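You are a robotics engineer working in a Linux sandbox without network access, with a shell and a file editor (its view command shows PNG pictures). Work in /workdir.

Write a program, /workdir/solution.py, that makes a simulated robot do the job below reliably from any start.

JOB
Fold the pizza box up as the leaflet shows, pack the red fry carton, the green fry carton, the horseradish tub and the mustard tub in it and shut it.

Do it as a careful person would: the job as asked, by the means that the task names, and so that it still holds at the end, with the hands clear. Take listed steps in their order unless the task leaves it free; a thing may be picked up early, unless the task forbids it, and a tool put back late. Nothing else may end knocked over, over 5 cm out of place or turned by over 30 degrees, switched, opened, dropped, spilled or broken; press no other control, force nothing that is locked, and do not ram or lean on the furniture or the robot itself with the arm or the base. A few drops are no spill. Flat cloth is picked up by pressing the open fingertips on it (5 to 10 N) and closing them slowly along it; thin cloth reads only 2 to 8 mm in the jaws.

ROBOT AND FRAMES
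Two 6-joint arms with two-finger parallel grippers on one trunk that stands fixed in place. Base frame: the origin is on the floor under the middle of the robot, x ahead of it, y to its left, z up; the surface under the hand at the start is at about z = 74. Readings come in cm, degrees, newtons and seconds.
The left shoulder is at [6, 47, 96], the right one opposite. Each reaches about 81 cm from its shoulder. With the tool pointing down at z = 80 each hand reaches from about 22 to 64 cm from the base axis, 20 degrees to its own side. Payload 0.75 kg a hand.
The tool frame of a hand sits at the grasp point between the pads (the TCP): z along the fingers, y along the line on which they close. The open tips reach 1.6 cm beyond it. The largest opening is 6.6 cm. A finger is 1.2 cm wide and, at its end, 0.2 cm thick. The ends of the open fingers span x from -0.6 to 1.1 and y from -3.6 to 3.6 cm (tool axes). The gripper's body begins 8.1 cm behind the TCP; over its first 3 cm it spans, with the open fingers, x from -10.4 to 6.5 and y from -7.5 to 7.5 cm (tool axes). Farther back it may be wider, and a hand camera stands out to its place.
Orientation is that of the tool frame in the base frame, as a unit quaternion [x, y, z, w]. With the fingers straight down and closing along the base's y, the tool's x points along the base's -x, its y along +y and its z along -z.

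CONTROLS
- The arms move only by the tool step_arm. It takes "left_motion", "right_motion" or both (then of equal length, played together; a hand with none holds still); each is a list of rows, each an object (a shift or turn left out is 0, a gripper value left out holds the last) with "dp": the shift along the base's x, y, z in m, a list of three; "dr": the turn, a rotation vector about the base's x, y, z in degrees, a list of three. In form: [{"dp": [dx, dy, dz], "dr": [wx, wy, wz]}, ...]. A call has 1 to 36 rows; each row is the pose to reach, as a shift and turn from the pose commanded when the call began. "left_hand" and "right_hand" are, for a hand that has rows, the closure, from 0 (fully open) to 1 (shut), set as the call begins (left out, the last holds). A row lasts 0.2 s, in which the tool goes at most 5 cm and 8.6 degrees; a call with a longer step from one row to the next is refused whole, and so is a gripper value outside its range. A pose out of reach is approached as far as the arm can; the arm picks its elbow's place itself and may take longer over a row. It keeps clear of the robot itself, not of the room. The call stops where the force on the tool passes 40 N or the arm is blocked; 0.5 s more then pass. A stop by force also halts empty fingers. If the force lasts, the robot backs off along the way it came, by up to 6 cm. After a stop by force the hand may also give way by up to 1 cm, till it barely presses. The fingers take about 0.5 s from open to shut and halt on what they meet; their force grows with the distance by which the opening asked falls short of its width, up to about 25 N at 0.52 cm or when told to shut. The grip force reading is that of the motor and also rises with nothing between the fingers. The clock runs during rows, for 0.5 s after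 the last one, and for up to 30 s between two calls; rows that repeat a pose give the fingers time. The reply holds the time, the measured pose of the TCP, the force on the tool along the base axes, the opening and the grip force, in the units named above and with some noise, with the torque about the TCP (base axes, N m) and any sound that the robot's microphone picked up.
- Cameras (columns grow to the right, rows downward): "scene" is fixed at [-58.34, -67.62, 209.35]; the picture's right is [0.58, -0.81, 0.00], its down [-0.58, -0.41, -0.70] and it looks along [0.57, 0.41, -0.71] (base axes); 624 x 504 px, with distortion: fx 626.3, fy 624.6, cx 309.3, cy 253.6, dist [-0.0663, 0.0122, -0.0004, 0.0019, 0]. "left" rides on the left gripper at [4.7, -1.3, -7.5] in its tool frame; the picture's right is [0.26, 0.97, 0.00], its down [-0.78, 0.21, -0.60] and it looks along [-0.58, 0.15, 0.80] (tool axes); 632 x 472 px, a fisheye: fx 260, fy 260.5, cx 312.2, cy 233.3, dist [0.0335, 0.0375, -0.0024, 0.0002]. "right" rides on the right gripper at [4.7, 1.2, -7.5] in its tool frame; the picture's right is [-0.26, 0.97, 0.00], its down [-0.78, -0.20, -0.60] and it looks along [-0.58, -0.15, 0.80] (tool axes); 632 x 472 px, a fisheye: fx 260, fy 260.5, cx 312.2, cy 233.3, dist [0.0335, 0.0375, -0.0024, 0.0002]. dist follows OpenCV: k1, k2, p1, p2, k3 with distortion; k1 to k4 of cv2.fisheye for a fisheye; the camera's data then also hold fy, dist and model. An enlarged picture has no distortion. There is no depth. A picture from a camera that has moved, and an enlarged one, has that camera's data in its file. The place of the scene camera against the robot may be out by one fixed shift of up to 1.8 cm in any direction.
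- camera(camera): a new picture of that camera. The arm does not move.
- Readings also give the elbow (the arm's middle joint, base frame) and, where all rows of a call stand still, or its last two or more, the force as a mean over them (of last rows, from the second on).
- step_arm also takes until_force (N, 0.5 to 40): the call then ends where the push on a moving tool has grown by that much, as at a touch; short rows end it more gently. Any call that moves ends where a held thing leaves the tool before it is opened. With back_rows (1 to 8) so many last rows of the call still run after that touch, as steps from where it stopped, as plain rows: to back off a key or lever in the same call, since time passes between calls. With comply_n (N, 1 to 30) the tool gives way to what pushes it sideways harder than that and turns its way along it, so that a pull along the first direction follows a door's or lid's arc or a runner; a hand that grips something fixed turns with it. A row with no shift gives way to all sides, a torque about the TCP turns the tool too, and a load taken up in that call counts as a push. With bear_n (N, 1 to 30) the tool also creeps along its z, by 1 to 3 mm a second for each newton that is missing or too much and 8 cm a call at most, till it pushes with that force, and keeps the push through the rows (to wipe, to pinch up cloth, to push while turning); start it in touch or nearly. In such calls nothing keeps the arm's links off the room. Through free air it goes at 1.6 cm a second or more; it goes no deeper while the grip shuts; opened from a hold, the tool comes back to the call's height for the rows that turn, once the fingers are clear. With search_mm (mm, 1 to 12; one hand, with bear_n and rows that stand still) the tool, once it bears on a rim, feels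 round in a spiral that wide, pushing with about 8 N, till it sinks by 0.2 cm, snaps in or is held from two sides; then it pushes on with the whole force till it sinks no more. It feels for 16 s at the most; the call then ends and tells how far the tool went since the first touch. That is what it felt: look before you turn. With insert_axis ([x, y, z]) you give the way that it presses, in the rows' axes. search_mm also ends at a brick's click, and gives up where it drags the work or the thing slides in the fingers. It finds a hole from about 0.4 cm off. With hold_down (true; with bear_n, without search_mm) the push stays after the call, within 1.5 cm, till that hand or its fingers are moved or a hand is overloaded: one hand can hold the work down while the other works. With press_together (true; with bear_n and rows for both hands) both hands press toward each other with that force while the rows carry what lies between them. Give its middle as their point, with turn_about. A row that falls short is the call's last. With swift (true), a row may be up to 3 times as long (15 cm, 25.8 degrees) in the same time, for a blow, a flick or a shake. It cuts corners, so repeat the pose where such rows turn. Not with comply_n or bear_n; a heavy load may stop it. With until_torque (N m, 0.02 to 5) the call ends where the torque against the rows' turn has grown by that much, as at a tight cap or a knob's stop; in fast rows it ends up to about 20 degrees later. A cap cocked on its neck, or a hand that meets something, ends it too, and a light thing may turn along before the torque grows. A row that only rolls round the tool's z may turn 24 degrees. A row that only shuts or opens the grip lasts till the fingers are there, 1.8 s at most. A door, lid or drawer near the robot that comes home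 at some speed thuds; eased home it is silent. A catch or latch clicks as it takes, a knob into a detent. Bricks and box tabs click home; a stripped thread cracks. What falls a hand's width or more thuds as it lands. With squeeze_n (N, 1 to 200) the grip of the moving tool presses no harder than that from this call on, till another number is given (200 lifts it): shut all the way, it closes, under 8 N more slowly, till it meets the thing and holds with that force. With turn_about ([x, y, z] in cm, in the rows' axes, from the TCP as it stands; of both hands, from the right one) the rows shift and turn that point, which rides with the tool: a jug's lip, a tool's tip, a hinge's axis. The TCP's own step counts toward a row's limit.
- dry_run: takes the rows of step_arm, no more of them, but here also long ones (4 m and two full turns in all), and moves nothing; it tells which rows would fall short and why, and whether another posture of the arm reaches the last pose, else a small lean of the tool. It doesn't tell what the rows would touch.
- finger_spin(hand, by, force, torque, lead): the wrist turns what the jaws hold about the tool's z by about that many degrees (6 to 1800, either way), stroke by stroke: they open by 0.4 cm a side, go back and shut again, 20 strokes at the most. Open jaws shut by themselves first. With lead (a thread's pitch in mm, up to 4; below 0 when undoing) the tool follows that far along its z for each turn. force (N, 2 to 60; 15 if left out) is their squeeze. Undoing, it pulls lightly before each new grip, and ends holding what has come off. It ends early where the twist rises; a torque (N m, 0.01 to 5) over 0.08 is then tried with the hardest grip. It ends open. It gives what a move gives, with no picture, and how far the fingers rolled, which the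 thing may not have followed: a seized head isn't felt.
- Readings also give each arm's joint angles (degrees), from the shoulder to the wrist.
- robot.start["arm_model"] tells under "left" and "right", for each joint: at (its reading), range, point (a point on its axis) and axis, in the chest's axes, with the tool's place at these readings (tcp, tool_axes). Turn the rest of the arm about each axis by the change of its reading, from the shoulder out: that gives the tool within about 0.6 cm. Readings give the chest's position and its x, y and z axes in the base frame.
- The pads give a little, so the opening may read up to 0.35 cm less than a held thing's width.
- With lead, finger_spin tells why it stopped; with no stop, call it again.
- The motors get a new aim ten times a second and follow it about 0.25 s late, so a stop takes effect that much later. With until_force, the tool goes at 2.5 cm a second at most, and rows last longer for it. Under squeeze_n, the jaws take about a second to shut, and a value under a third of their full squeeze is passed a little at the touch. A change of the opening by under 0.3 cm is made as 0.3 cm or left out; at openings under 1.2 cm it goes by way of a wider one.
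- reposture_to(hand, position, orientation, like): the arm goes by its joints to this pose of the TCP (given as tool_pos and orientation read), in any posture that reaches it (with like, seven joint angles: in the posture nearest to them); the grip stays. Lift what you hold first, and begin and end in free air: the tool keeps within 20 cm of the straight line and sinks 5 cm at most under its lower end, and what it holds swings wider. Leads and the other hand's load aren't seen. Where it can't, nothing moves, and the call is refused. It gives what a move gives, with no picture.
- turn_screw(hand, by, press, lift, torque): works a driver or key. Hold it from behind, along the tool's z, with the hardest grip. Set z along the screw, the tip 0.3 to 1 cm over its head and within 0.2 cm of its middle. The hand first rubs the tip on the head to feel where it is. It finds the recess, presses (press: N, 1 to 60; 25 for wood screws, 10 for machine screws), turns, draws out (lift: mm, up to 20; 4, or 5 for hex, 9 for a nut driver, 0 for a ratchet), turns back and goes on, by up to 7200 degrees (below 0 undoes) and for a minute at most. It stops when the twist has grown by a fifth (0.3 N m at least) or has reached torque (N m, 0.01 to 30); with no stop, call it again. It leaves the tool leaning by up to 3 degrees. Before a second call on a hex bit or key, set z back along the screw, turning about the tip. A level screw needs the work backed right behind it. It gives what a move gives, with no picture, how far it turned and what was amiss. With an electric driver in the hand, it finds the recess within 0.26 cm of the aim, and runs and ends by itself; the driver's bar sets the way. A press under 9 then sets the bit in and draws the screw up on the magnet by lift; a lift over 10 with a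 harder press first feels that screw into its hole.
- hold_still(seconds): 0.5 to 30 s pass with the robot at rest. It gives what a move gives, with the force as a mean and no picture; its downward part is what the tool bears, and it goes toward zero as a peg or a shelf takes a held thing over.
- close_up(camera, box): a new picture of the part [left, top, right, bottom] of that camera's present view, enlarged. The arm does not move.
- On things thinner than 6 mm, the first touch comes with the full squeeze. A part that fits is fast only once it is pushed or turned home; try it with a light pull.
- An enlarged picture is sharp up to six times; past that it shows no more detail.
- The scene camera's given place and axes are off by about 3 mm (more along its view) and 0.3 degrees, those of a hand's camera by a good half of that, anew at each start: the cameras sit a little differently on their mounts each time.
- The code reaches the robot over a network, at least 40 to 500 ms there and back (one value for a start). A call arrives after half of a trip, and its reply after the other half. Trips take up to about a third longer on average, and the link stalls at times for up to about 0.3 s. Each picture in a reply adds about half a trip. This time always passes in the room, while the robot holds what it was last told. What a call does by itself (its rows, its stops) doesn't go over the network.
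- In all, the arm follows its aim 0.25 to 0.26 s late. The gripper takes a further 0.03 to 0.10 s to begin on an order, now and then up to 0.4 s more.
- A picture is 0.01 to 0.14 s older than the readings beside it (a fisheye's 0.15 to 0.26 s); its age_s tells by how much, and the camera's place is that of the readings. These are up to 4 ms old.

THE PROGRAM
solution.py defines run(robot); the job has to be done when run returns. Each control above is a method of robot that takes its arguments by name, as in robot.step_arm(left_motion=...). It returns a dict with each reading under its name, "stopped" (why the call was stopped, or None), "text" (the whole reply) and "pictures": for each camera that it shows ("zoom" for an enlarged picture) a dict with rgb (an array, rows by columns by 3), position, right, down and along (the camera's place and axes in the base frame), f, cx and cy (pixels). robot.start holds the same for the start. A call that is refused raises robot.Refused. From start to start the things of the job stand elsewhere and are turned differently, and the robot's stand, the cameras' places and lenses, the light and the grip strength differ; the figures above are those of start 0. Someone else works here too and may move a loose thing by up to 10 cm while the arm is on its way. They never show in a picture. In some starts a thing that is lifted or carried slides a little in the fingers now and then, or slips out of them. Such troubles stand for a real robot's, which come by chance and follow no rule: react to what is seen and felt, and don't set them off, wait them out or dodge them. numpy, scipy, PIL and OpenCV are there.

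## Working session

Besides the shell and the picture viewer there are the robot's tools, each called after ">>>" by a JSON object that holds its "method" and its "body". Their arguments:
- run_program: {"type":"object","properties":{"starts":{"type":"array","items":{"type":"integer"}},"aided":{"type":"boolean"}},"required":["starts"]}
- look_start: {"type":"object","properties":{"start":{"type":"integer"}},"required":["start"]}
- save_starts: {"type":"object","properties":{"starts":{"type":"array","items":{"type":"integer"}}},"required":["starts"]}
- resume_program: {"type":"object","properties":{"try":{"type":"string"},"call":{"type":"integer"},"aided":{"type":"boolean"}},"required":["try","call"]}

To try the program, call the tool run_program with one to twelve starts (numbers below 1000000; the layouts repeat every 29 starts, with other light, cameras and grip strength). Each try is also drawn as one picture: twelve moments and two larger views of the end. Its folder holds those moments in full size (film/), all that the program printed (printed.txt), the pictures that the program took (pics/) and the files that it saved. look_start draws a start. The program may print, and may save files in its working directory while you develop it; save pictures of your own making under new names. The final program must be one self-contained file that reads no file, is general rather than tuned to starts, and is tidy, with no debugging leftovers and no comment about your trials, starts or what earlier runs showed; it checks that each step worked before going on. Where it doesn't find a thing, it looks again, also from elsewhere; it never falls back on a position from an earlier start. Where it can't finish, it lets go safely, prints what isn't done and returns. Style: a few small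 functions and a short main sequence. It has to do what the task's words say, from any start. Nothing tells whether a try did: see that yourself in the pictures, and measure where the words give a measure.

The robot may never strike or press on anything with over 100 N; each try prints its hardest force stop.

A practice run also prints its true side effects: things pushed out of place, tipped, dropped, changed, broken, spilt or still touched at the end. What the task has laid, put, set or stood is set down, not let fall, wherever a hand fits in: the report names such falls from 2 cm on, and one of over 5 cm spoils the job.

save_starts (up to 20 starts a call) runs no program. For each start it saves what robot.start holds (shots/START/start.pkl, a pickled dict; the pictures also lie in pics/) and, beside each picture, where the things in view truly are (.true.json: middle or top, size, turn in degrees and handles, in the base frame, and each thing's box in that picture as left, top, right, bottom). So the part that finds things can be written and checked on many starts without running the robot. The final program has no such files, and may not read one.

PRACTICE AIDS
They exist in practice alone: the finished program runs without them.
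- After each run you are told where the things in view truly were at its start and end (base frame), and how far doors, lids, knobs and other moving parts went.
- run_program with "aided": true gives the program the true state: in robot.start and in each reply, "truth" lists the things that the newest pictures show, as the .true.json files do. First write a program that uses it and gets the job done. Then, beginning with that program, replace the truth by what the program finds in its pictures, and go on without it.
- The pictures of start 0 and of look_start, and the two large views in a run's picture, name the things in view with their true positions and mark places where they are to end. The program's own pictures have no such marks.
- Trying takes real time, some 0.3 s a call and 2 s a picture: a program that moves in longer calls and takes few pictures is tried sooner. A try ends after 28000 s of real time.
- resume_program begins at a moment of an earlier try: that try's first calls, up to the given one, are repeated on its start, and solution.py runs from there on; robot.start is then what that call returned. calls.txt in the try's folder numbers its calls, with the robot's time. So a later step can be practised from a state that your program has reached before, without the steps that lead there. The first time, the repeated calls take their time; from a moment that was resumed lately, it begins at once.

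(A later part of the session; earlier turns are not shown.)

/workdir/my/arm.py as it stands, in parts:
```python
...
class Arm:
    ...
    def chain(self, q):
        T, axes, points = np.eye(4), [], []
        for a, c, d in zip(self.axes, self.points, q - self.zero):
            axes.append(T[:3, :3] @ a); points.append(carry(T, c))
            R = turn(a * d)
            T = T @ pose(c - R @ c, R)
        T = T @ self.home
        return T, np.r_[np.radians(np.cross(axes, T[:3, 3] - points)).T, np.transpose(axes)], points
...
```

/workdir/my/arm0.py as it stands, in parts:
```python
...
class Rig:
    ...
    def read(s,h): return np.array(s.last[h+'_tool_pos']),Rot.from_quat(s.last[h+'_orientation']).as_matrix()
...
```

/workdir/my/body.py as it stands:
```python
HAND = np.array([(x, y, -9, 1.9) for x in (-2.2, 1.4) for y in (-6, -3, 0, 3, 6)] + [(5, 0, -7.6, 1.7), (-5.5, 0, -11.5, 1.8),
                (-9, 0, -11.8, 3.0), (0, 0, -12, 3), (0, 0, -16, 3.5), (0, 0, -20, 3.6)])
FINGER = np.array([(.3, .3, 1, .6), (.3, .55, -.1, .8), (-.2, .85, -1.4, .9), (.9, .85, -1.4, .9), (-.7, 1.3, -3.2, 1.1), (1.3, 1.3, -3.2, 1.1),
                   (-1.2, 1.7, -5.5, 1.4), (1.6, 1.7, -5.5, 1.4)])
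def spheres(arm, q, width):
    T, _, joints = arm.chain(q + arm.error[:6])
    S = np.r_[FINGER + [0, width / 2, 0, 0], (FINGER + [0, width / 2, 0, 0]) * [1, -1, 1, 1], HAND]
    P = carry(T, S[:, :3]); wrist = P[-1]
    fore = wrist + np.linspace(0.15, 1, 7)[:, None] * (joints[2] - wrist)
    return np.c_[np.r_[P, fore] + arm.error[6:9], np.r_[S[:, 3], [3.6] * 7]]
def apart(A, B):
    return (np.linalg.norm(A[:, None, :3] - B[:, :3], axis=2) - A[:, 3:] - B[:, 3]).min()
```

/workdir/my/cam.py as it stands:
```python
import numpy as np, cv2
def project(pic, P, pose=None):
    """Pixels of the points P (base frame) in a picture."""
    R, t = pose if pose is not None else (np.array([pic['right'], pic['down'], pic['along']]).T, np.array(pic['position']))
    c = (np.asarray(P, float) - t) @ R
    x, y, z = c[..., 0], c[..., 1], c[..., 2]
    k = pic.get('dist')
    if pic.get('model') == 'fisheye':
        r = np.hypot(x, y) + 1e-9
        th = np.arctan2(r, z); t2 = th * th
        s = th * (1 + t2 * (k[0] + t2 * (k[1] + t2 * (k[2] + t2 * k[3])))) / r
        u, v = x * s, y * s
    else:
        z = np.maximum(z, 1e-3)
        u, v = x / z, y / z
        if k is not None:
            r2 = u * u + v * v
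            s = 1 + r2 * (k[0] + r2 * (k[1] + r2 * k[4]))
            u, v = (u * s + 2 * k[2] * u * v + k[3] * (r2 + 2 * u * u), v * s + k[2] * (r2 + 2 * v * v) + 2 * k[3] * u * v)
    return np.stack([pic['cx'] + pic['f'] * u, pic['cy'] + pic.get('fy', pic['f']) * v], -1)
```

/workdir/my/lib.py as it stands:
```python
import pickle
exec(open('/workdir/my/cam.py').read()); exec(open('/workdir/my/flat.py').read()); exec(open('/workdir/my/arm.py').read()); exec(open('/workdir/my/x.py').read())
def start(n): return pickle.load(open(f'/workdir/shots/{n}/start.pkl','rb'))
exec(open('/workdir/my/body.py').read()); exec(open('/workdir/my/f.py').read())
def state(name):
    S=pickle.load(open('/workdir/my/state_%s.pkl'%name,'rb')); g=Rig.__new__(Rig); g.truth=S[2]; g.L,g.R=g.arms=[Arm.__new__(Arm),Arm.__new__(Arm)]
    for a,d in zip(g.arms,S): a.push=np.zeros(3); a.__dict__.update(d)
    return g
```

```bash
cd /workdir && cat > solution.py <<'E'
import time
def run(robot):
    import os
    t=time.time()
    print('begin', os.popen('date +%T').read())
    for k in range(4):
        robot.step_arm(left_motion=[{'dp':[0,0,0.001*i*(-1)**k]} for i in range(36)])
    print('end', os.popen('date +%T').read())
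E
```

```text
(no output)
```

>>> {"method": "run_program", "body": {"starts": [1,4,5,7], "aided": true}}

```text
start 1: the program ran to its end; ended at 32 s after 4 calls; force stops 0; side effects: none; picture: runs/030_start1/film.png
truly, at the start (base frame, cm): pizza box middle [48.9, 13.9, 74.1], turned 177.0 degrees; red fry carton middle [39.0, -29.2, 75.2], turned 73.0 degrees; pizza box inside top [48.9, 13.7, 74.3], turned 177.0 degrees; green fry carton middle [58.0, -34.5, 75.2], turned -54.0 degrees; horseradish tub middle [42.1, 42.7, 75.3], turned 2.0 degrees; mustard tub middle [65.9, 35.0, 75.3], turned 125.0 degrees; pizza box right lid wing middle [36.8, -10.0, 74.1], turned to 0.0 degrees (shut 90.0, open 0.0); pizza box right back ear middle [36.5, 2.2, 74.1], turned to 0.0 degrees (shut 90.0, open 0.0); pizza box lid middle [47.6, -10.2, 74.1], turned to 0.0 degrees (shut 90.0, open 0.0); pizza box right front ear middle [37.7, 26.7, 74.1], turned to -0.0 degrees (shut 90.0, open 0.0); pizza box right side middle [37.1, 14.5, 74.1], turned to 0.0 degrees (shut 90.0, open 0.0); pizza box back wall middle [48.2, 1.5, 74.1], turned to -0.0 degrees (shut 90.0, open 0.0); pizza box lid flap middle [47.0, -21.6, 74.1], turned to 0.0 degrees (shut 90.0, open 0.0); pizza box front wall middle [49.5, 26.2, 74.1], turned to -0.0 degrees (shut 90.0, open 0.0); pizza box wall top middle [49.7, 29.1, 74.1], turned to -0.0 degrees (shut 90.0, open 0.0); pizza box inner wall middle [49.8, 32.1, 74.1], turned to -0.0 degrees (shut 90.0, open 0.0)
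truly, at the end (base frame, cm): pizza box middle [48.9, 13.9, 74.1], turned 177.0 degrees; red fry carton middle [39.0, -29.2, 75.2], turned 73.0 degrees; pizza box inside top [48.9, 13.7, 74.3], turned 177.0 degrees; green fry carton middle [58.0, -34.5, 75.2], turned -54.0 degrees; horseradish tub middle [42.1, 42.7, 75.3], turned 2.0 degrees; mustard tub middle [65.9, 35.0, 75.3], turned 125.0 degrees; pizza box right lid wing middle [36.8, -10.0, 74.1], turned to 0.0 degrees (shut 90.0, open 0.0); pizza box right back ear middle [36.5, 2.2, 74.1], turned to 0.0 degrees (shut 90.0, open 0.0); pizza box lid middle [47.6, -10.2, 74.1], turned to 0.0 degrees (shut 90.0, open 0.0); pizza box right front ear middle [37.7, 26.7, 74.1], turned to -0.0 degrees (shut 90.0, open 0.0); pizza box back wall middle [48.2, 1.5, 74.1], turned to -0.0 degrees (shut 90.0, open 0.0); pizza box right side middle [37.1, 14.5, 74.1], turned to 0.0 degrees (shut 90.0, open 0.0); pizza box lid flap middle [47.0, -21.6, 74.1], turned to 0.0 degrees (shut 90.0, open 0.0); pizza box front wall middle [49.5, 26.2, 74.1], turned to -0.0 degrees (shut 90.0, open 0.0); pizza box wall top middle [49.7, 29.1, 74.1], turned to -0.0 degrees (shut 90.0, open 0.0); pizza box inner wall middle [49.8, 32.1, 74.1], turned to -0.0 degrees (shut 90.0, open 0.0)
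truly, parts that move: pizza box right lid wing turns from 90 (shut) to 0 (open) degrees: 0 at the start, 0 to 0 on the way, 0 at the end; pizza box right back ear turns from 90 (shut) to 0 (open) degrees: 0 at the start, 0 to 0 on the way, 0 at the end; pizza box lid turns from 90 (shut) to 0 (open) degrees: 0 at the start, 0 to 0 on the way, 0 at the end; pizza box right front ear turns from 90 (shut) to 0 (open) degrees: -0 at the start, -0 to -0 on the way, -0 at the end; pizza box right side turns from 90 (shut) to 0 (open) degrees: 0 at the start, 0 to 0 on the way, 0 at the end; pizza box back wall turns from 90 (shut) to 0 (open) degrees: -0 at the start, -0 to -0 on the way, -0 at the end; pizza box lid flap turns from 90 (shut) to 0 (open) degrees: 0 at the start, 0 to 0 on the way, 0 at the end; pizza box front wall turns from 90 (shut) to 0 (open) degrees: -0 at the start, -0 to -0 on the way, -0 at the end
begin 02:52:00

end 02:52:29

start 4: the program ran to its end; ended at 32 s after 4 calls; force stops 0; side effects: none; picture: runs/030_start4/film.png
truly, at the start (base frame, cm): pizza box middle [44.5, 11.0, 74.1], turned -175.0 degrees; red fry carton middle [38.6, -38.6, 75.2], turned -13.0 degrees; pizza box inside top [44.6, 10.8, 74.3], turned -175.0 degrees; green fry carton middle [68.2, -24.2, 75.2], turned 16.0 degrees; horseradish tub middle [58.0, 36.6, 75.3], turned 12.0 degrees; mustard tub middle [39.2, 39.4, 75.3], turned -138.0 degrees; pizza box right lid wing middle [36.1, -14.4, 74.1], turned to 0.0 degrees (shut 90.0, open 0.0); pizza box right back ear middle [33.9, -2.3, 74.1], turned to 0.0 degrees (shut 90.0, open 0.0); pizza box right front ear middle [31.6, 22.1, 74.1], turned to -0.0 degrees (shut 90.0,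 open 0.0); pizza box front wall middle [43.4, 23.3, 74.1], turned to -0.0 degrees (shut 90.0, open 0.0); pizza box lid middle [46.8, -13.0, 74.1], turned to 0.0 degrees (shut 90.0, open 0.0); pizza box wall top middle [43.1, 26.3, 74.1], turned to -0.0 degrees (shut 90.0, open 0.0); pizza box right side middle [32.8, 9.9, 74.1], turned to 0.0 degrees (shut 90.0, open 0.0); pizza box inner wall middle [42.8, 29.2, 74.1], turned to -0.0 degrees (shut 90.0, open 0.0); pizza box back wall middle [45.7, -1.3, 74.1], turned to -0.0 degrees (shut 90.0, open 0.0); pizza box lid flap middle [47.9, -24.3, 74.1], turned to 0.0 degrees (shut 90.0, open 0.0)
truly, at the end (base frame, cm): pizza box middle [44.5, 11.0, 74.1], turned -175.0 degrees; red fry carton middle [38.6, -38.6, 75.2], turned -13.0 degrees; pizza box inside top [44.6, 10.8, 74.3], turned -175.0 degrees; green fry carton middle [68.2, -24.2, 75.2], turned 16.0 degrees; horseradish tub middle [58.0, 36.6, 75.3], turned 12.0 degrees; mustard tub middle [39.2, 39.4, 75.3], turned -138.0 degrees; pizza box right lid wing middle [36.1, -14.4, 74.1], turned to 0.0 degrees (shut 90.0, open 0.0); pizza box right back ear middle [33.9, -2.3, 74.1], turned to 0.0 degrees (shut 90.0, open 0.0); pizza box right front ear middle [31.6, 22.1, 74.1], turned to -0.0 degrees (shut 90.0, open 0.0); pizza box lid middle [46.8, -13.0, 74.1], turned to 0.0 degrees (shut 90.0, open 0.0); pizza box front wall middle [43.4, 23.3, 74.1], turned to -0.0 degrees (shut 90.0, open 0.0); pizza box wall top middle [43.1, 26.3, 74.1], turned to -0.0 degrees (shut 90.0, open 0.0); pizza box right side middle [32.8, 9.9, 74.1], turned to 0.0 degrees (shut 90.0, open 0.0); pizza box inner wall middle [42.8, 29.2, 74.1], turned to -0.0 degrees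 (shut 90.0, open 0.0); pizza box back wall middle [45.7, -1.3, 74.1], turned to -0.0 degrees (shut 90.0, open 0.0); pizza box lid flap middle [47.9, -24.3, 74.1], turned to 0.0 degrees (shut 90.0, open 0.0)
truly, parts that move: pizza box right lid wing turns from 90 (shut) to 0 (open) degrees: 0 at the start, 0 to 0 on the way, 0 at the end; pizza box right back ear turns from 90 (shut) to 0 (open) degrees: 0 at the start, 0 to 0 on the way, 0 at the end; pizza box right front ear turns from 90 (shut) to 0 (open) degrees: -0 at the start, -0 to -0 on the way, -0 at the end; pizza box front wall turns from 90 (shut) to 0 (open) degrees: -0 at the start, -0 to -0 on the way, -0 at the end; pizza box lid turns from 90 (shut) to 0 (open) degrees: 0 at the start, 0 to 0 on the way, 0 at the end; pizza box wall top turns from 90 (shut) to 0 (open) degrees: -0 at the start, -0 to -0 on the way, -0 at the end; pizza box right side turns from 90 (shut) to 0 (open) degrees: 0 at the start, 0 to 0 on the way, 0 at the end; pizza box inner wall turns from 90 (shut) to 0 (open) degrees: -0 at the start, -0 to -0 on the way, -0 at the end
begin 02:52:02

end 02:52:29

start 5: the program ran to its end; ended at 31 s after 4 calls; force stops 0; side effects: none; picture: runs/030_start5/film.png
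truly, at the start (base frame, cm): pizza box middle [41.1, 10.1, 74.1], turned -168.0 degrees; red fry carton middle [51.9, -34.3, 75.2], turned -29.0 degrees; pizza box inside top [41.2, 9.9, 74.3], turned -168.0 degrees; green fry carton middle [68.0, -22.2, 75.2], turned 116.0 degrees; horseradish tub middle [34.0, 35.9, 75.3], turned -116.0 degrees; mustard tub middle [47.6, 41.4, 75.3], turned 103.0 degrees; pizza box front wall middle [38.6, 22.1, 74.1], turned to -0.0 degrees (shut 90.0, open 0.0); pizza box wall top middle [38.0, 25.1, 74.1], turned to -0.0 degrees (shut 90.0, open 0.0); pizza box inner wall middle [37.4, 27.9, 74.1], turned to -0.0 degrees (shut 90.0, open 0.0); pizza box left front ear middle [50.2, 24.5, 74.1], turned to -0.0 degrees (shut 90.0, open 0.0); pizza box right front ear middle [27.1, 19.6, 74.1], turned to -0.0 degrees (shut 90.0, open 0.0); pizza box right back ear middle [32.1, -4.3, 74.1], turned to 0.0 degrees (shut 90.0, open 0.0); pizza box left side middle [52.7, 12.5, 74.1], turned to 0.0 degrees (shut 90.0, open 0.0); pizza box right lid wing middle [35.6, -16.1, 74.1], turned to 0.0 degrees (shut 90.0, open 0.0); pizza box right side middle [29.6, 7.6, 74.1], turned to 0.0 degrees (shut 90.0, open 0.0); pizza box back wall middle [43.7, -2.0, 74.1], turned to -0.0 degrees (shut 90.0, open 0.0)
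truly, at the end (base frame, cm): pizza box middle [41.1, 10.1, 74.1], turned -168.0 degrees; red fry carton middle [51.9, -34.3, 75.2], turned -29.0 degrees; pizza box inside top [41.2, 9.9, 74.3], turned -168.0 degrees; green fry carton middle [68.0, -22.2, 75.2], turned 116.0 degrees; horseradish tub middle [34.0, 35.9, 75.3], turned -116.0 degrees; mustard tub middle [47.6, 41.4, 75.3], turned 103.0 degrees; pizza box front wall middle [38.6, 22.1, 74.1], turned to -0.0 degrees (shut 90.0, open 0.0); pizza box wall top middle [38.0, 25.1, 74.1], turned to -0.0 degrees (shut 90.0, open 0.0); pizza box inner wall middle [37.4, 27.9, 74.1], turned to -0.0 degrees (shut 90.0, open 0.0); pizza box left front ear middle [50.2, 24.5, 74.1], turned to -0.0 degrees (shut 90.0, open 0.0); pizza box right front ear middle [27.1, 19.6, 74.1], turned to -0.0 degrees (shut 90.0, open 0.0); pizza box right back ear middle [32.1, -4.3, 74.1], turned to 0.0 degrees (shut 90.0, open 0.0); pizza box left side middle [52.7, 12.5, 74.1], turned to 0.0 degrees (shut 90.0, open 0.0); pizza box right lid wing middle [35.6, -16.1, 74.1], turned to 0.0 degrees (shut 90.0, open 0.0); pizza box right side middle [29.6, 7.6, 74.1], turned to 0.0 degrees (shut 90.0, open 0.0); pizza box back wall middle [43.7, -2.0, 74.1], turned to -0.0 degrees (shut 90.0, open 0.0)
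truly, parts that move: pizza box front wall turns from 90 (shut) to 0 (open) degrees: -0 at the start, -0 to -0 on the way, -0 at the end; pizza box wall top turns from 90 (shut) to 0 (open) degrees: -0 at the start, -0 to -0 on the way, -0 at the end; pizza box inner wall turns from 90 (shut) to 0 (open) degrees: -0 at the start, -0 to -0 on the way, -0 at the end; pizza box left front ear turns from 90 (shut) to 0 (open) degrees: -0 at the start, -0 to -0 on the way, -0 at the end; pizza box right front ear turns from 90 (shut) to 0 (open) degrees: -0 at the start, -0 to -0 on the way, -0 at the end; pizza box right back ear turns from 90 (shut) to 0 (open) degrees: 0 at the start, 0 to 0 on the way, 0 at the end; pizza box left side turns from 90 (shut) to 0 (open) degrees: 0 at the start, 0 to 0 on the way, 0 at the end; pizza box right lid wing turns from 90 (shut) to 0 (open) degrees: 0 at the start, 0 to 0 on the way, 0 at the end
begin 02:52:02

end 02:52:29

start 7: the program ran to its end; ended at 32 s after 4 calls; force stops 0; side effects: none; picture: runs/030_start7/film.png
truly, at the start (base frame, cm): pizza box middle [41.7, 9.4, 74.1], turned 177.0 degrees; red fry carton middle [42.0, -34.7, 75.2], turned 66.0 degrees; pizza box inside top [41.7, 9.3, 74.3], turned 177.0 degrees; green fry carton middle [73.6, -26.4, 75.2], turned -144.0 degrees; horseradish tub middle [42.8, 44.9, 75.3], turned 29.0 degrees; mustard tub middle [56.5, 46.0, 75.3], turned 98.0 degrees; pizza box right lid wing middle [29.8, -14.5, 74.1], turned to 0.0 degrees (shut 90.0, open 0.0); pizza box lid middle [40.6, -14.7, 74.1], turned to 0.0 degrees (shut 90.0, open 0.0); pizza box right back ear middle [29.4, -2.3, 74.1], turned to 0.0 degrees (shut 90.0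, open 0.0); pizza box back wall middle [41.2, -2.9, 74.1], turned to -0.0 degrees (shut 90.0, open 0.0); pizza box right front ear middle [30.5, 22.2, 74.1], turned to -0.0 degrees (shut 90.0, open 0.0); pizza box right side middle [29.9, 10.0, 74.1], turned to 0.0 degrees (shut 90.0, open 0.0); pizza box lid flap middle [40.1, -26.0, 74.1], turned to 0.0 degrees (shut 90.0, open 0.0); pizza box front wall middle [42.3, 21.8, 74.1], turned to -0.0 degrees (shut 90.0, open 0.0); pizza box left lid wing middle [51.4, -15.5, 74.1], turned to 0.0 degrees (shut 90.0, open 0.0); pizza box wall top middle [42.4, 24.7, 74.1], turned to -0.0 degrees (shut 90.0, open 0.0)
truly, at the end (base frame, cm): pizza box middle [41.7, 9.4, 74.1], turned 177.0 degrees; red fry carton middle [42.0, -34.7, 75.2], turned 66.0 degrees; pizza box inside top [41.7, 9.3, 74.3], turned 177.0 degrees; green fry carton middle [73.6, -26.4, 75.2], turned -144.0 degrees; horseradish tub middle [42.8, 44.9, 75.3], turned 29.0 degrees; mustard tub middle [56.5, 46.0, 75.3], turned 98.0 degrees; pizza box right lid wing middle [29.8, -14.5, 74.1], turned to 0.0 degrees (shut 90.0, open 0.0); pizza box lid middle [40.6, -14.7, 74.1], turned to 0.0 degrees (shut 90.0, open 0.0); pizza box right back ear middle [29.4, -2.3, 74.1], turned to 0.0 degrees (shut 90.0, open 0.0); pizza box back wall middle [41.2, -2.9, 74.1], turned to -0.0 degrees (shut 90.0, open 0.0); pizza box right front ear middle [30.5, 22.2, 74.1], turned to -0.0 degrees (shut 90.0, open 0.0); pizza box right side middle [29.9, 10.0, 74.1], turned to 0.0 degrees (shut 90.0, open 0.0); pizza box lid flap middle [40.1, -26.0, 74.1], turned to 0.0 degrees (shut 90.0, open 0.0); pizza box front wall middle [42.3, 21.8, 74.1], turned to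 -0.0 degrees (shut 90.0, open 0.0); pizza box wall top middle [42.4, 24.7, 74.1], turned to -0.0 degrees (shut 90.0, open 0.0); pizza box left lid wing middle [51.4, -15.5, 74.1], turned to 0.0 degrees (shut 90.0, open 0.0)
truly, parts that move: pizza box right lid wing turns from 90 (shut) to 0 (open) degrees: 0 at the start, 0 to 0 on the way, 0 at the end; pizza box lid turns from 90 (shut) to 0 (open) degrees: 0 at the start, 0 to 0 on the way, 0 at the end; pizza box right back ear turns from 90 (shut) to 0 (open) degrees: 0 at the start, 0 to 0 on the way, 0 at the end; pizza box back wall turns from 90 (shut) to 0 (open) degrees: -0 at the start, -0 to -0 on the way, -0 at the end; pizza box right front ear turns from 90 (shut) to 0 (open) degrees: -0 at the start, -0 to -0 on the way, -0 at the end; pizza box right side turns from 90 (shut) to 0 (open) degrees: 0 at the start, 0 to 0 on the way, 0 at the end; pizza box lid flap turns from 90 (shut) to 0 (open) degrees: 0 at the start, 0 to 0 on the way, 0 at the end; pizza box front wall turns from 90 (shut) to 0 (open) degrees: -0 at the start, -0 to -0 on the way, -0 at the end
begin 02:52:01

end 02:52:30
```

```bash
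cd /workdir && cat > my/t12.py <<'E'
exec(open('/workdir/my/lib.py').read())
for n in (5,8):
  s=start(n)
  for h in ('left','right'):
    a=Arm(h,s)
    T,J,P=a.chain(np.zeros(6))
    print(h,'zero',a.zero); print(np.array(P)); print(J[3:].T); print(T)
E
python3 my/t12.py | head -60; ls shots/5/pics; cat shots/5/pics/*scene.true.json | head -c 1500
```

```text
left zero [34.73 12.04 82.09  0.08 87.2  34.45]
[[  6.01  47.01  91.2 ]
 [  6.01  47.01  96.01]
 [ 11.96  47.01 126.01]
 [ 11.96  47.01 146.01]
 [ 11.96  47.01 156.01]
 [ 11.97  47.01 166.49]]
[[ 0.  0. -1.]
 [-0.  1.  0.]
 [-0.  1. -0.]
 [ 0.  0. -1.]
 [-0.  1.  0.]
 [-0.  0. -1.]]
[[  1.     0.    -0.    11.96]
 [ -0.     1.    -0.    47.  ]
 [  0.     0.     1.   175.99]
 [  0.     0.     0.     1.  ]]
right zero [60.63 16.6  69.02  0.13 95.67 60.24]
[[  6.01 -46.99  91.21]
 [  6.01 -46.99  96.01]
 [ 11.96 -46.99 126.01]
 [ 11.97 -46.99 146.01]
 [ 11.96 -46.99 156.01]
 [ 11.96 -46.99 166.49]]
[[ 0.  0.  1.]
 [ 0.  1.  0.]
 [ 0.  1. -0.]
 [ 0.  0.  1.]
 [-0.  1.  0.]
 [ 0. -0.  1.]]
[[  1.    -0.    -0.    11.95]
 [  0.     1.     0.   -46.99]
 [  0.    -0.     1.   175.99]
 [  0.     0.     0.     1.  ]]
left zero [ 30.05  -3.76 106.17  -0.03  78.81  29.95]
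[[  6.01  47.01  91.19]
 [  6.01  47.01  95.99]
 [ 11.96  47.01 125.99]
 [ 11.97  47.01 146.  ]
 [ 11.97  47.01 155.99]
 [ 11.97  47.01 166.47]]
[[ 0.  0. -1.]
 [ 0.  1.  0.]
 [ 0.  1.  0.]
 [ 0. -0. -1.]
 [-0.  1.  0.]
 [ 0. -0. -1.]]
[[  1.     0.    -0.    11.96]
 [ -0.     1.     0.    47.01]
 [  0.    -0.     1.   175.97]
 [  0.     0.     0.     1.  ]]
right zero [ 61.54  24.32  53.82   0.06 103.18  61.18]
[[  6.01 -46.99  91.18]
 [  6.01 -46.99  95.99]
 [ 11.96 -46.99 125.99]
 [ 11.96 -46.99 146.  ]
 [ 11.96 -46.99 155.99]
 [ 11.96 -46.99 166.46]]
[[ 0.  0.  1.]
 [-0.  1.  0.]
000_left.json
000_left.png
000_left.true.json
000_right.json
000_right.png
000_right.true.json
000_scene.json
000_scene.png
000_scene.true.json
{"time_s": 0.0, "things": [{"name": "pizza box", "centre": [41.1, 10.1, 74.1], "size": [18.3, 19.3, 0.3], "yaw": -168.0, "tilt": 0, "foot_top_z": [74.0, 74.3], "box": [265, 266, 375, 343]}, {"name": "red fry carton", "centre": [51.9, -34.3, 75.2], "size": [5.4, 11.8, 2.4], "yaw": -29.0, "tilt": 0, "foot_top_z": [74.0, 76.4], "box": [314, 170, 360, 198]}, {"name": "pizza box inside", "top": [41.2, 9.9, 74.3], "size": [15.6, 15.6], "yaw": -168.0}, {"name": "green fry carton", "centre": [68.0, -22.2, 75.2], "size": [5.4, 11.8, 2.4], "yaw": 116.0, "tilt": 0, "foot_top_z": [74.0, 76.4], "box": [236, 184, 284, 205]}, {"name": "horseradish tub", "centre": [34.0, 35.9, 75.3], "size": [5.1, 5.1, 2.7], "yaw": -116.0, "tilt": 0, "foot_top_z": [74.0, 76.7], "box": [298, 398, 335, 437]}, {"name": "mustard tub", "centre": [47.6, 41.4, 75.3], "size": [5.1, 5.1, 2.7], "yaw": 103.0, "tilt": 0, "foot_top_z": [74.0, 76.7], "box": [191, 401, 229, 440]}, {"name": "pizza box front wall", "centre": [38.6, 22.1, 74.1], "moves": "turns", "axis": [0.98, 0.2, 0.0], "pivot": [39.2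, 19.5, 74.1], "now": -0.0, "shut_open": [90.0, 0.0], "box": [258, 333, 373, 367]}, {"name": "pizza box wall top", "centre": [38.0, 25.1, 74.1], "moves": "turns", "axis": [0.98, 0.2, 0.0], "pivot": [38.1, 24.7, 74.1], "now": -0.0, "shut_open": [90.0, 0.0], "box": [260, 355, 370, 369]}, {"name": "pizza box inner wall", "centre": [37.4, 27.9, 74.1], "handles": [[37.0, 29.7, 74.1]], "moves": "turns", "axis": [0.98, 0.2, 0.0], "piv
```

```bash
cd /workdir && for r in 026 027 028; do echo == $r; cut -c1-220 runs/${r}_start5/printed.txt | head -40; done
```

```text
== 026
down [ 5.5   0.19 -0.26] Fz 22.3 gap 6.5 0.0 [41.1, 10.1, 74.1] -168.0 {}
sq [ 5.4   0.23 -0.2 ] Fz 15.1 gap 6.1 6.9 [41.3, 10.1, 74.1] -168.0 {}
14 [5.08 0.31 1.48] Fz 14.7 gap 6.01 6.3 [41.3, 10.1, 74.1] -168.0 {'left side': 17.6}
back [ 5.78  0.37 -0.25] Fz 21.7 gap 6.57 0.0 [41.3, 10.1, 74.1] -168.0 {'left side': 2.7}
sq [ 5.52  0.33 -0.14] Fz 15.3 gap 6.05 7.1 [41.4, 10.2, 74.1] -168.0 {'left side': 2.6}
40 [3.68 0.38 3.75] Fz 19.5 gap 5.54 6.5 [41.4, 10.1, 74.1] -167.0 {'left side': 49.0}
up [5.65 0.31 7.71] Fz 0.5 gap 6.59 0.0 [41.4, 10.1, 74.1] -167.0 {'left side': 22.1}
down [ 5.65 -0.24 -0.07] Fz 23.9 gap 6.57 0.1 [41.4, 10.1, 74.1] -167.0 {'left side': 22.1}
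sq [ 5.36 -0.26 -0.07] Fz 23.7 gap 6.31 6.7 [41.4, 10.1, 74.1] -167.0 {'left side': 22.1}
14 [ 5.09 -0.26  1.73] Fz 24.0 gap 6.22 7.0 [41.4, 10.1, 74.1] -167.0 {'left side': 22.0, 'right side': 19.4}
back [ 5.66 -0.15 -0.  ] Fz 12.9 gap 6.59 0.1 [41.4, 10.1, 74.1] -167.0 {'left side': 22.0, 'right side': 4.5}
sq [ 5.43 -0.23 -0.06] Fz 16.2 gap 6.29 6.4 [41.4, 10.1, 74.1] -167.0 {'left side': 22.0, 'right side': 4.7}
40 [ 3.6  -0.37  3.79] Fz 28.3 gap 5.78 6.7 [41.4, 10.1, 74.1] -167.0 {'left side': 22.0, 'right side': 53.4}
up [ 5.76 -0.19  7.61] Fz -2.3 gap 6.58 0.1 [41.4, 10.0, 74.1] -167.0 {'left side': 22.0, 'right side': 25.0}
hold r [0.04 6.18 0.53] F[ 7.98  5.24 19.8 ] box [41.4, 10.1, 74.1] -167.0 0 {'left side': 22.0, 'right side': 25.0}
saved a5 at call 22
start [5.37 0.01 0.55] Fz -1.6 gap 6.58 0.0 [41.4, 10.1, 74.1] -167.0 {'left side': 22.0, 'right side': 25.0}
25.0 [ 4.93 -0.07  0.72] Fz 2.5 gap 6.58 0.0 [41.4, 10.1, 74.1] -167.0 {'left side': 22.0, 'right side': 25.0}
35.0 [ 4.69 -0.09  1.01] Fz -6.4 gap 6.59 0.5 [41.5, 10.1, 74.1] -167.0 {'left side': 22.0, 'right side': 27.4}
45.0 [ 4.26 -0.09  1.73] Fz -6.5 gap 6.59 0.6 [41.5, 10.1, 74.1] -167.0 {'left side': 22.0, 'right side': 36.1}
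55.0 [ 3.87 -0.15  2.23] Fz -7.0 gap 6.59 0.8 [41.5, 10.1, 74.1] -167.0 {'left side': 22.0, 'right side': 42.7}
70 [ 3.04 -0.23  2.85] Fz -5.8 gap 6.59 0.3 [41.6, 10.1, 74.1] -168.0 {'left side': 22.0, 'right side': 53.1}
top [-0.82  1.06  2.24] Fz 7.8 gap 6.59 0.6 [43.2, 9.5, 74.1] -172.0 {'left side': 22.0, 'right side': 75.5}
free [ 1.72 -0.11  7.75] Fz -6.0 gap 6.58 0.1 [43.2, 9.6, 74.1] -172.0 {'left side': 22.0, 'right side': 40.9}
start [ 5.26 -0.49  0.58] Fz -4.9 gap 6.58 0.1 [43.2, 9.6, 74.1] -172.0 {'left side': 22.0, 'right side': 40.9}
22.0 [ 4.76 -0.16  0.59] Fz -5.4 gap 6.59 0.7 [43.2, 9.6, 74.1] -172.0 {'left side': 22.2, 'right side': 40.9}
32.0 [4.46 0.03 1.42] Fz -5.1 gap 6.59 0.7 [43.2, 9.6, 74.1] -172.0 {'left side': 30.7, 'right side': 40.9}
42.0 [4.   0.19 1.99] Fz -5.7 gap 6.59 0.5 [43.2, 9.6, 74.1] -172.0 {'left side': 38.4, 'right side': 40.9}
52.0 [3.45 0.44 2.51] Fz -6.5 gap 6.59 0.5 [43.0, 9.7, 74.1] -171.0 {'left side': 43.8, 'right side': 40.9}
70 [2.14 0.92 3.04] Fz -7.9 gap 6.59 0.4 [42.6, 9.8, 74.1] -170.0 {'left side': 53.5, 'right side': 40.9}
top [-2.4   0.51  3.15] Fz 6.4 gap 6.59 0.8 [42.4, 9.8, 74.1] -169.0 {'left side': 113.4, 'right side': 40.9}
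free [1.34 0.09 7.99] Fz -4.6 gap 6.58 0.1 [42.3, 9.9, 74.1] -168.0 {'left side': 62.9, 'right side': 40.8}
saved b5 at call 42
== 027
down [-1.29  0.11  0.25] Fz 18.9 gap 6.54 0.0 [39.4, 7.0, 74.1] -166.0 {'left side': 22.0, 'right side': 24.4}
sq [-1.35  0.08  0.25] Fz 18.3 gap 6.1 6.7 [39.4, 7.0, 74.1] -166.0 {'left side': 22.0, 'right side': 24.7}
46 [-1.38  0.    0.33] Fz 27.9 gap 4.82 6.2 [39.5, 7.0, 74.1] -166.0 {'left side': 22.0, 'right side': 82.9}
up [-0.26  0.17  1.61] Fz -4.0 gap 6.59 0.1 [40.3, 7.0, 74.2] -167.0 {'left side': 22.0, 'right side': 42.4}
down [-2.26 -0.12  0.28] Fz 18.0 gap 6.58 0.1 [40.3, 7.0, 74.1] -167.0 {'left side': 22.0, 'right side': 42.4}
42 [-2.38 -0.24  0.25] Fz 27.7 gap 6.2 0.1 [40.3, 7.0, 74.1] -167.0 {'left side': 22.0, 'right side': 72.3}
STOP stopped in row 2 (left hand): the force on the tool passed its limit at 40 N (the readings are from after the stop); the commanded pose is now the measured one
5.7 [-1.09 -0.44  0.3 ] Fz 5.0 gap 5.74 0.1 [41.7, 6.9, 74.1] -168.0 {'left side': 21.9, 'right side': 59.4}
4.8 [ 0.26 -0.34  0.42] Fz 26.1 gap 4.82 1.7 [43.7, 7.1, 74.2] -170.0 {'left side': 21.9, 'right side': 40.2}
3.9 [ 0.38 -0.34  0.42] Fz 31.0 gap 4.77 21.2 [44.2, 7.1, 74.2] -170.0 {'left side': 21.9, 'right side': 39.8}
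STOP stopped in row 1 (left hand): the force on the tool passed its limit at 40 N (the readings are from after the stop); the commanded pose is now the measured one
3.0 [ 0.38 -0.34  0.47] Fz 1.5 gap 4.8 0.0 [44.6, 7.1, 74.2] -170.0 {'left side': 21.9, 'right side': 38.3}
2.1 [ 0.45 -1.07  0.33] Fz 25.6 gap 1.74 0.1 [44.8, 7.1, 74.2] -170.0 {'left side': 21.9, 'right side': 32.8}
1.1 [ 0.39 -0.98  0.28] Fz 24.4 gap 0.8 0.0 [44.7, 7.2, 74.2] -170.0 {'left side': 21.9, 'right side': 32.6}
held [ 0.24 -0.98  0.25] Fz 24.6 gap 0.8 0.1 [44.7, 7.2, 74.2] -170.0 {'left side': 21.9, 'right side': 32.6}
up [-1.25 -0.81  2.5 ] Fz -4.9 gap 6.52 0.1 [41.2, 5.7, 81.5] -168.0 {'left side': 21.9, 'right side': 31.7}
down [-23.79   1.03  -0.02] Fz 19.2 gap 6.5 0.1 [63.4, 9.1, 78.7] -168.0 {'front wall': 3.0, 'left side': 21.9, 'right side': 31.7, 'back wall': 9.2}
sq [-22.51   1.02   0.03] Fz 10.9 gap 5.15 6.7 [62.9, 9.2, 78.6] -168.0 {'front wall': 3.3, 'left side': 21.9, 'right side': 31.5, 'back wall': 8.6}
46 [-13.46   1.38  -0.01] Fz 24.9 gap 5.1 6.6 [53.9, 7.7, 87.0] -158.0 {'left side': 21.9, 'right side': 39.9}
up [-23.16   1.21   1.47] Fz 2.6 gap 6.59 0.0 [62.7, 9.1, 81.2] -167.0 {'left side': 21.9, 'right side': 35.1, 'back wall': 4.4}
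UNREACH left [56.24 14.32 77.24] 1.6303559130020335 [ 33.02  66.36  30.6    1.17  80.02 -45.02]
UNREACH left [58.93 14.8  77.24] 14.97285445538059 [ 31.28  66.36   5.29   1.17  97.88 -46.65]
UNREACH left [61.63 15.29 77.24] 8.502454326336398 [ 29.66  66.36   5.29   1.17  91.18 -48.14]
UNREACH left [64.32 15.77 77.24] 12.736025623183377 [ 28.14  66.36   5.29   1.17  89.48 -49.54]
UNREACH left [67.02 16.25 77.24] 14.389114475705846 [ 26.71  66.36   5.29   1.18  87.66 -50.84]
UNREACH left [69.71 16.74 77.24] 15.622717216779126 [ 25.38  66.36   5.29   1.19  85.76 -52.04]
UNREACH left [72.41 17.22 77.24] 16.793208039486622 [ 24.14  66.36   5.29   1.21  83.83 -53.16]
Traceback (most recent call last):
  File "solution.py", line 324, in run
    rock(g,L,W,name,sgn,x,t,final=x*np.sin(ph)/np.sin(ph+np.radians(t)))
    ~~~~^^^^^^^^^^^^^^^^^^^^^^^^^^^^^^^^^^^^^^^^^^^^^^^^^^^^^^^^^^^^^^^^
  File "solution.py", line 303, in rock
    g.place({a:[f(0,6.6,1.5)]},grip={a:0.})
    ~~~~~~~^^^^^^^^^^^^^^^^^^^^^^^^^^^^^^^^
  File "solution.py", line 198, in place
    s.move(ways, **kw)
== 028
33 28.3 Fn 1.0 [ 4.79 -0.28  1.73] [4.4 0.  2. ] [ 4.47 -1.85 -4.89] [41.5, 10.1, 74.1] -167.0
45 38.6 Fn 1.9 [ 4.35 -0.07  2.51] [3.7  0.   2.86] [ 6.94 -2.88 -3.18] [41.5, 10.1, 74.1] -168.0
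57 52.5 Fn 3.2 [ 3.34 -0.25  3.44] [2.84 0.   3.56] [ 8.41 -2.92 -2.93] [41.8, 10.0, 74.1] -168.0
69 77.5 Fn 4.1 [ 1.31 -0.1   4.27] [1.85 0.   4.07] [ 9.3  -8.17  2.25] [41.9, 10.0, 74.1] -168.0
81 79.5 Fn 2.4 [1.16 0.03 4.27] [0.77 0.   4.35] [ 11.24 -11.76   1.75] [41.9, 10.0, 74.1] -169.0
93 80.8 Fn 2.7 [ 1.06 -0.06  4.27] [-0.1  0.   4.5] [13.07 -8.68 -0.17] [42.1, 10.0, 74.1] -169.0
105 83.2 Fn 5.1 [0.8  0.15 4.24] [-1.03  0.    4.38] [ 17.61 -10.16   2.64] [42.9, 9.7, 74.1] -171.0
117 85.9 Fn 9.4 [0.57 0.35 3.98] [-1.92  0.    4.07] [23.51 -9.9   6.83] [44.6, 8.9, 74.1] -175.0
129 87.7 Fn 14.0 [0.37 0.54 3.34] [-2.72  0.    3.59] [28.9  -9.61  9.82] [46.7, 7.8, 74.1] -180.0
STOP stopped in row 5 (left hand): the force on the tool passed its limit at 40 N (the readings are from after the stop) (hand on the other arm); the commanded pose is now the measured one
141 77.4 Fn 14.0 [1.02 0.78 1.86] [-3.41  0.    2.94] [ 37.33 -12.98  15.48] [48.6, 6.8, 74.2] 176.0
150 52.0 Fn 14.0 [3.33 2.69 2.25] [-3.83  0.    2.37] [24.21 -3.76  4.2 ] [54.1, 4.8, 74.2] 167.0
UNREACH left [52.97  8.89 78.11] 4.102925807687808 [ 39.05  66.36  24.42   1.16  83.96 -64.24]
STOP stopped in row 8 (left hand): the force on the tool passed its limit at 40 N (the readings are from after the stop) (hand on the other arm); the commanded pose is now the measured one
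150 61.9 Fn 14.0 [1.97 3.34 5.55] [-3.83  0.    2.37] [35.51 -7.58 -4.28] [58.5, 3.2, 76.3] 167.0
UNREACH left [51.82  5.34 80.92] 6.9097396201206776 [ 42.65  66.36  14.04   0.05  89.1  -67.22]
UNREACH left [52.93  5.73 80.36] 5.758864256520414 [ 41.62  66.36   5.29   0.29  94.27 -67.03]
UNREACH left [54.04  6.12 79.79] 4.65964665004167 [ 40.61  66.36   5.29   0.52  92.78 -66.68]
UNREACH left [55.15  6.51 79.23] 6.442903036222604 [ 39.62  66.36   5.29   0.74  92.2  -66.34]
UNREACH left [56.26  6.9  78.67] 9.02094950508087 [ 38.65  66.36   5.29   0.96  91.66 -65.98]
UNREACH left [57.37  7.29 78.11] 10.738247890532246 [ 37.7   66.36   5.29   1.16  91.12 -65.6 ]
Traceback (most recent call last):
  File "solution.py", line 334, in run
    sweep2(g,L,lambda: hinge(g.box(),(9.15,-4),(1,0,0)),'right side',-1)
    ~~~~~~^^^^^^^^^^^^^^^^^^^^^^^^^^^^^^^^^^^^^^^^^^^^^^^^^^^^^^^^^^^^^^
  File "solution.py", line 327, in sweep2
    g.move({a:(f(p),H[:3,:3]@(Fn*n-C*u))},v=1.5,rest=3)
    ~~~~~~^^^^^^^^^^^^^^^^^^^^^^^^^^^^^^^^^^^^^^^^^^^^^
  File "solution.py", line 196, in move
    return s.play({a: a.plan(x if isinstance(x, list) else [x], v, w) for a, x in ways.items()}, **kw)
           ~~~~~~^^^^^^^^^^^^^^^^^^^^^^^^^^^^^^^^^^^^^^^^^^^^^^^^^^^^^^^^^^^^^^^^^^^^^^^^^^^^^^^^^^^^^
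  File "solution.py", line 188, in play
    r = s.note(s.robot.step_arm(**args)); s.n+=1
               ~~~~~~~~~~~~~~~~^^^^^^^^
```

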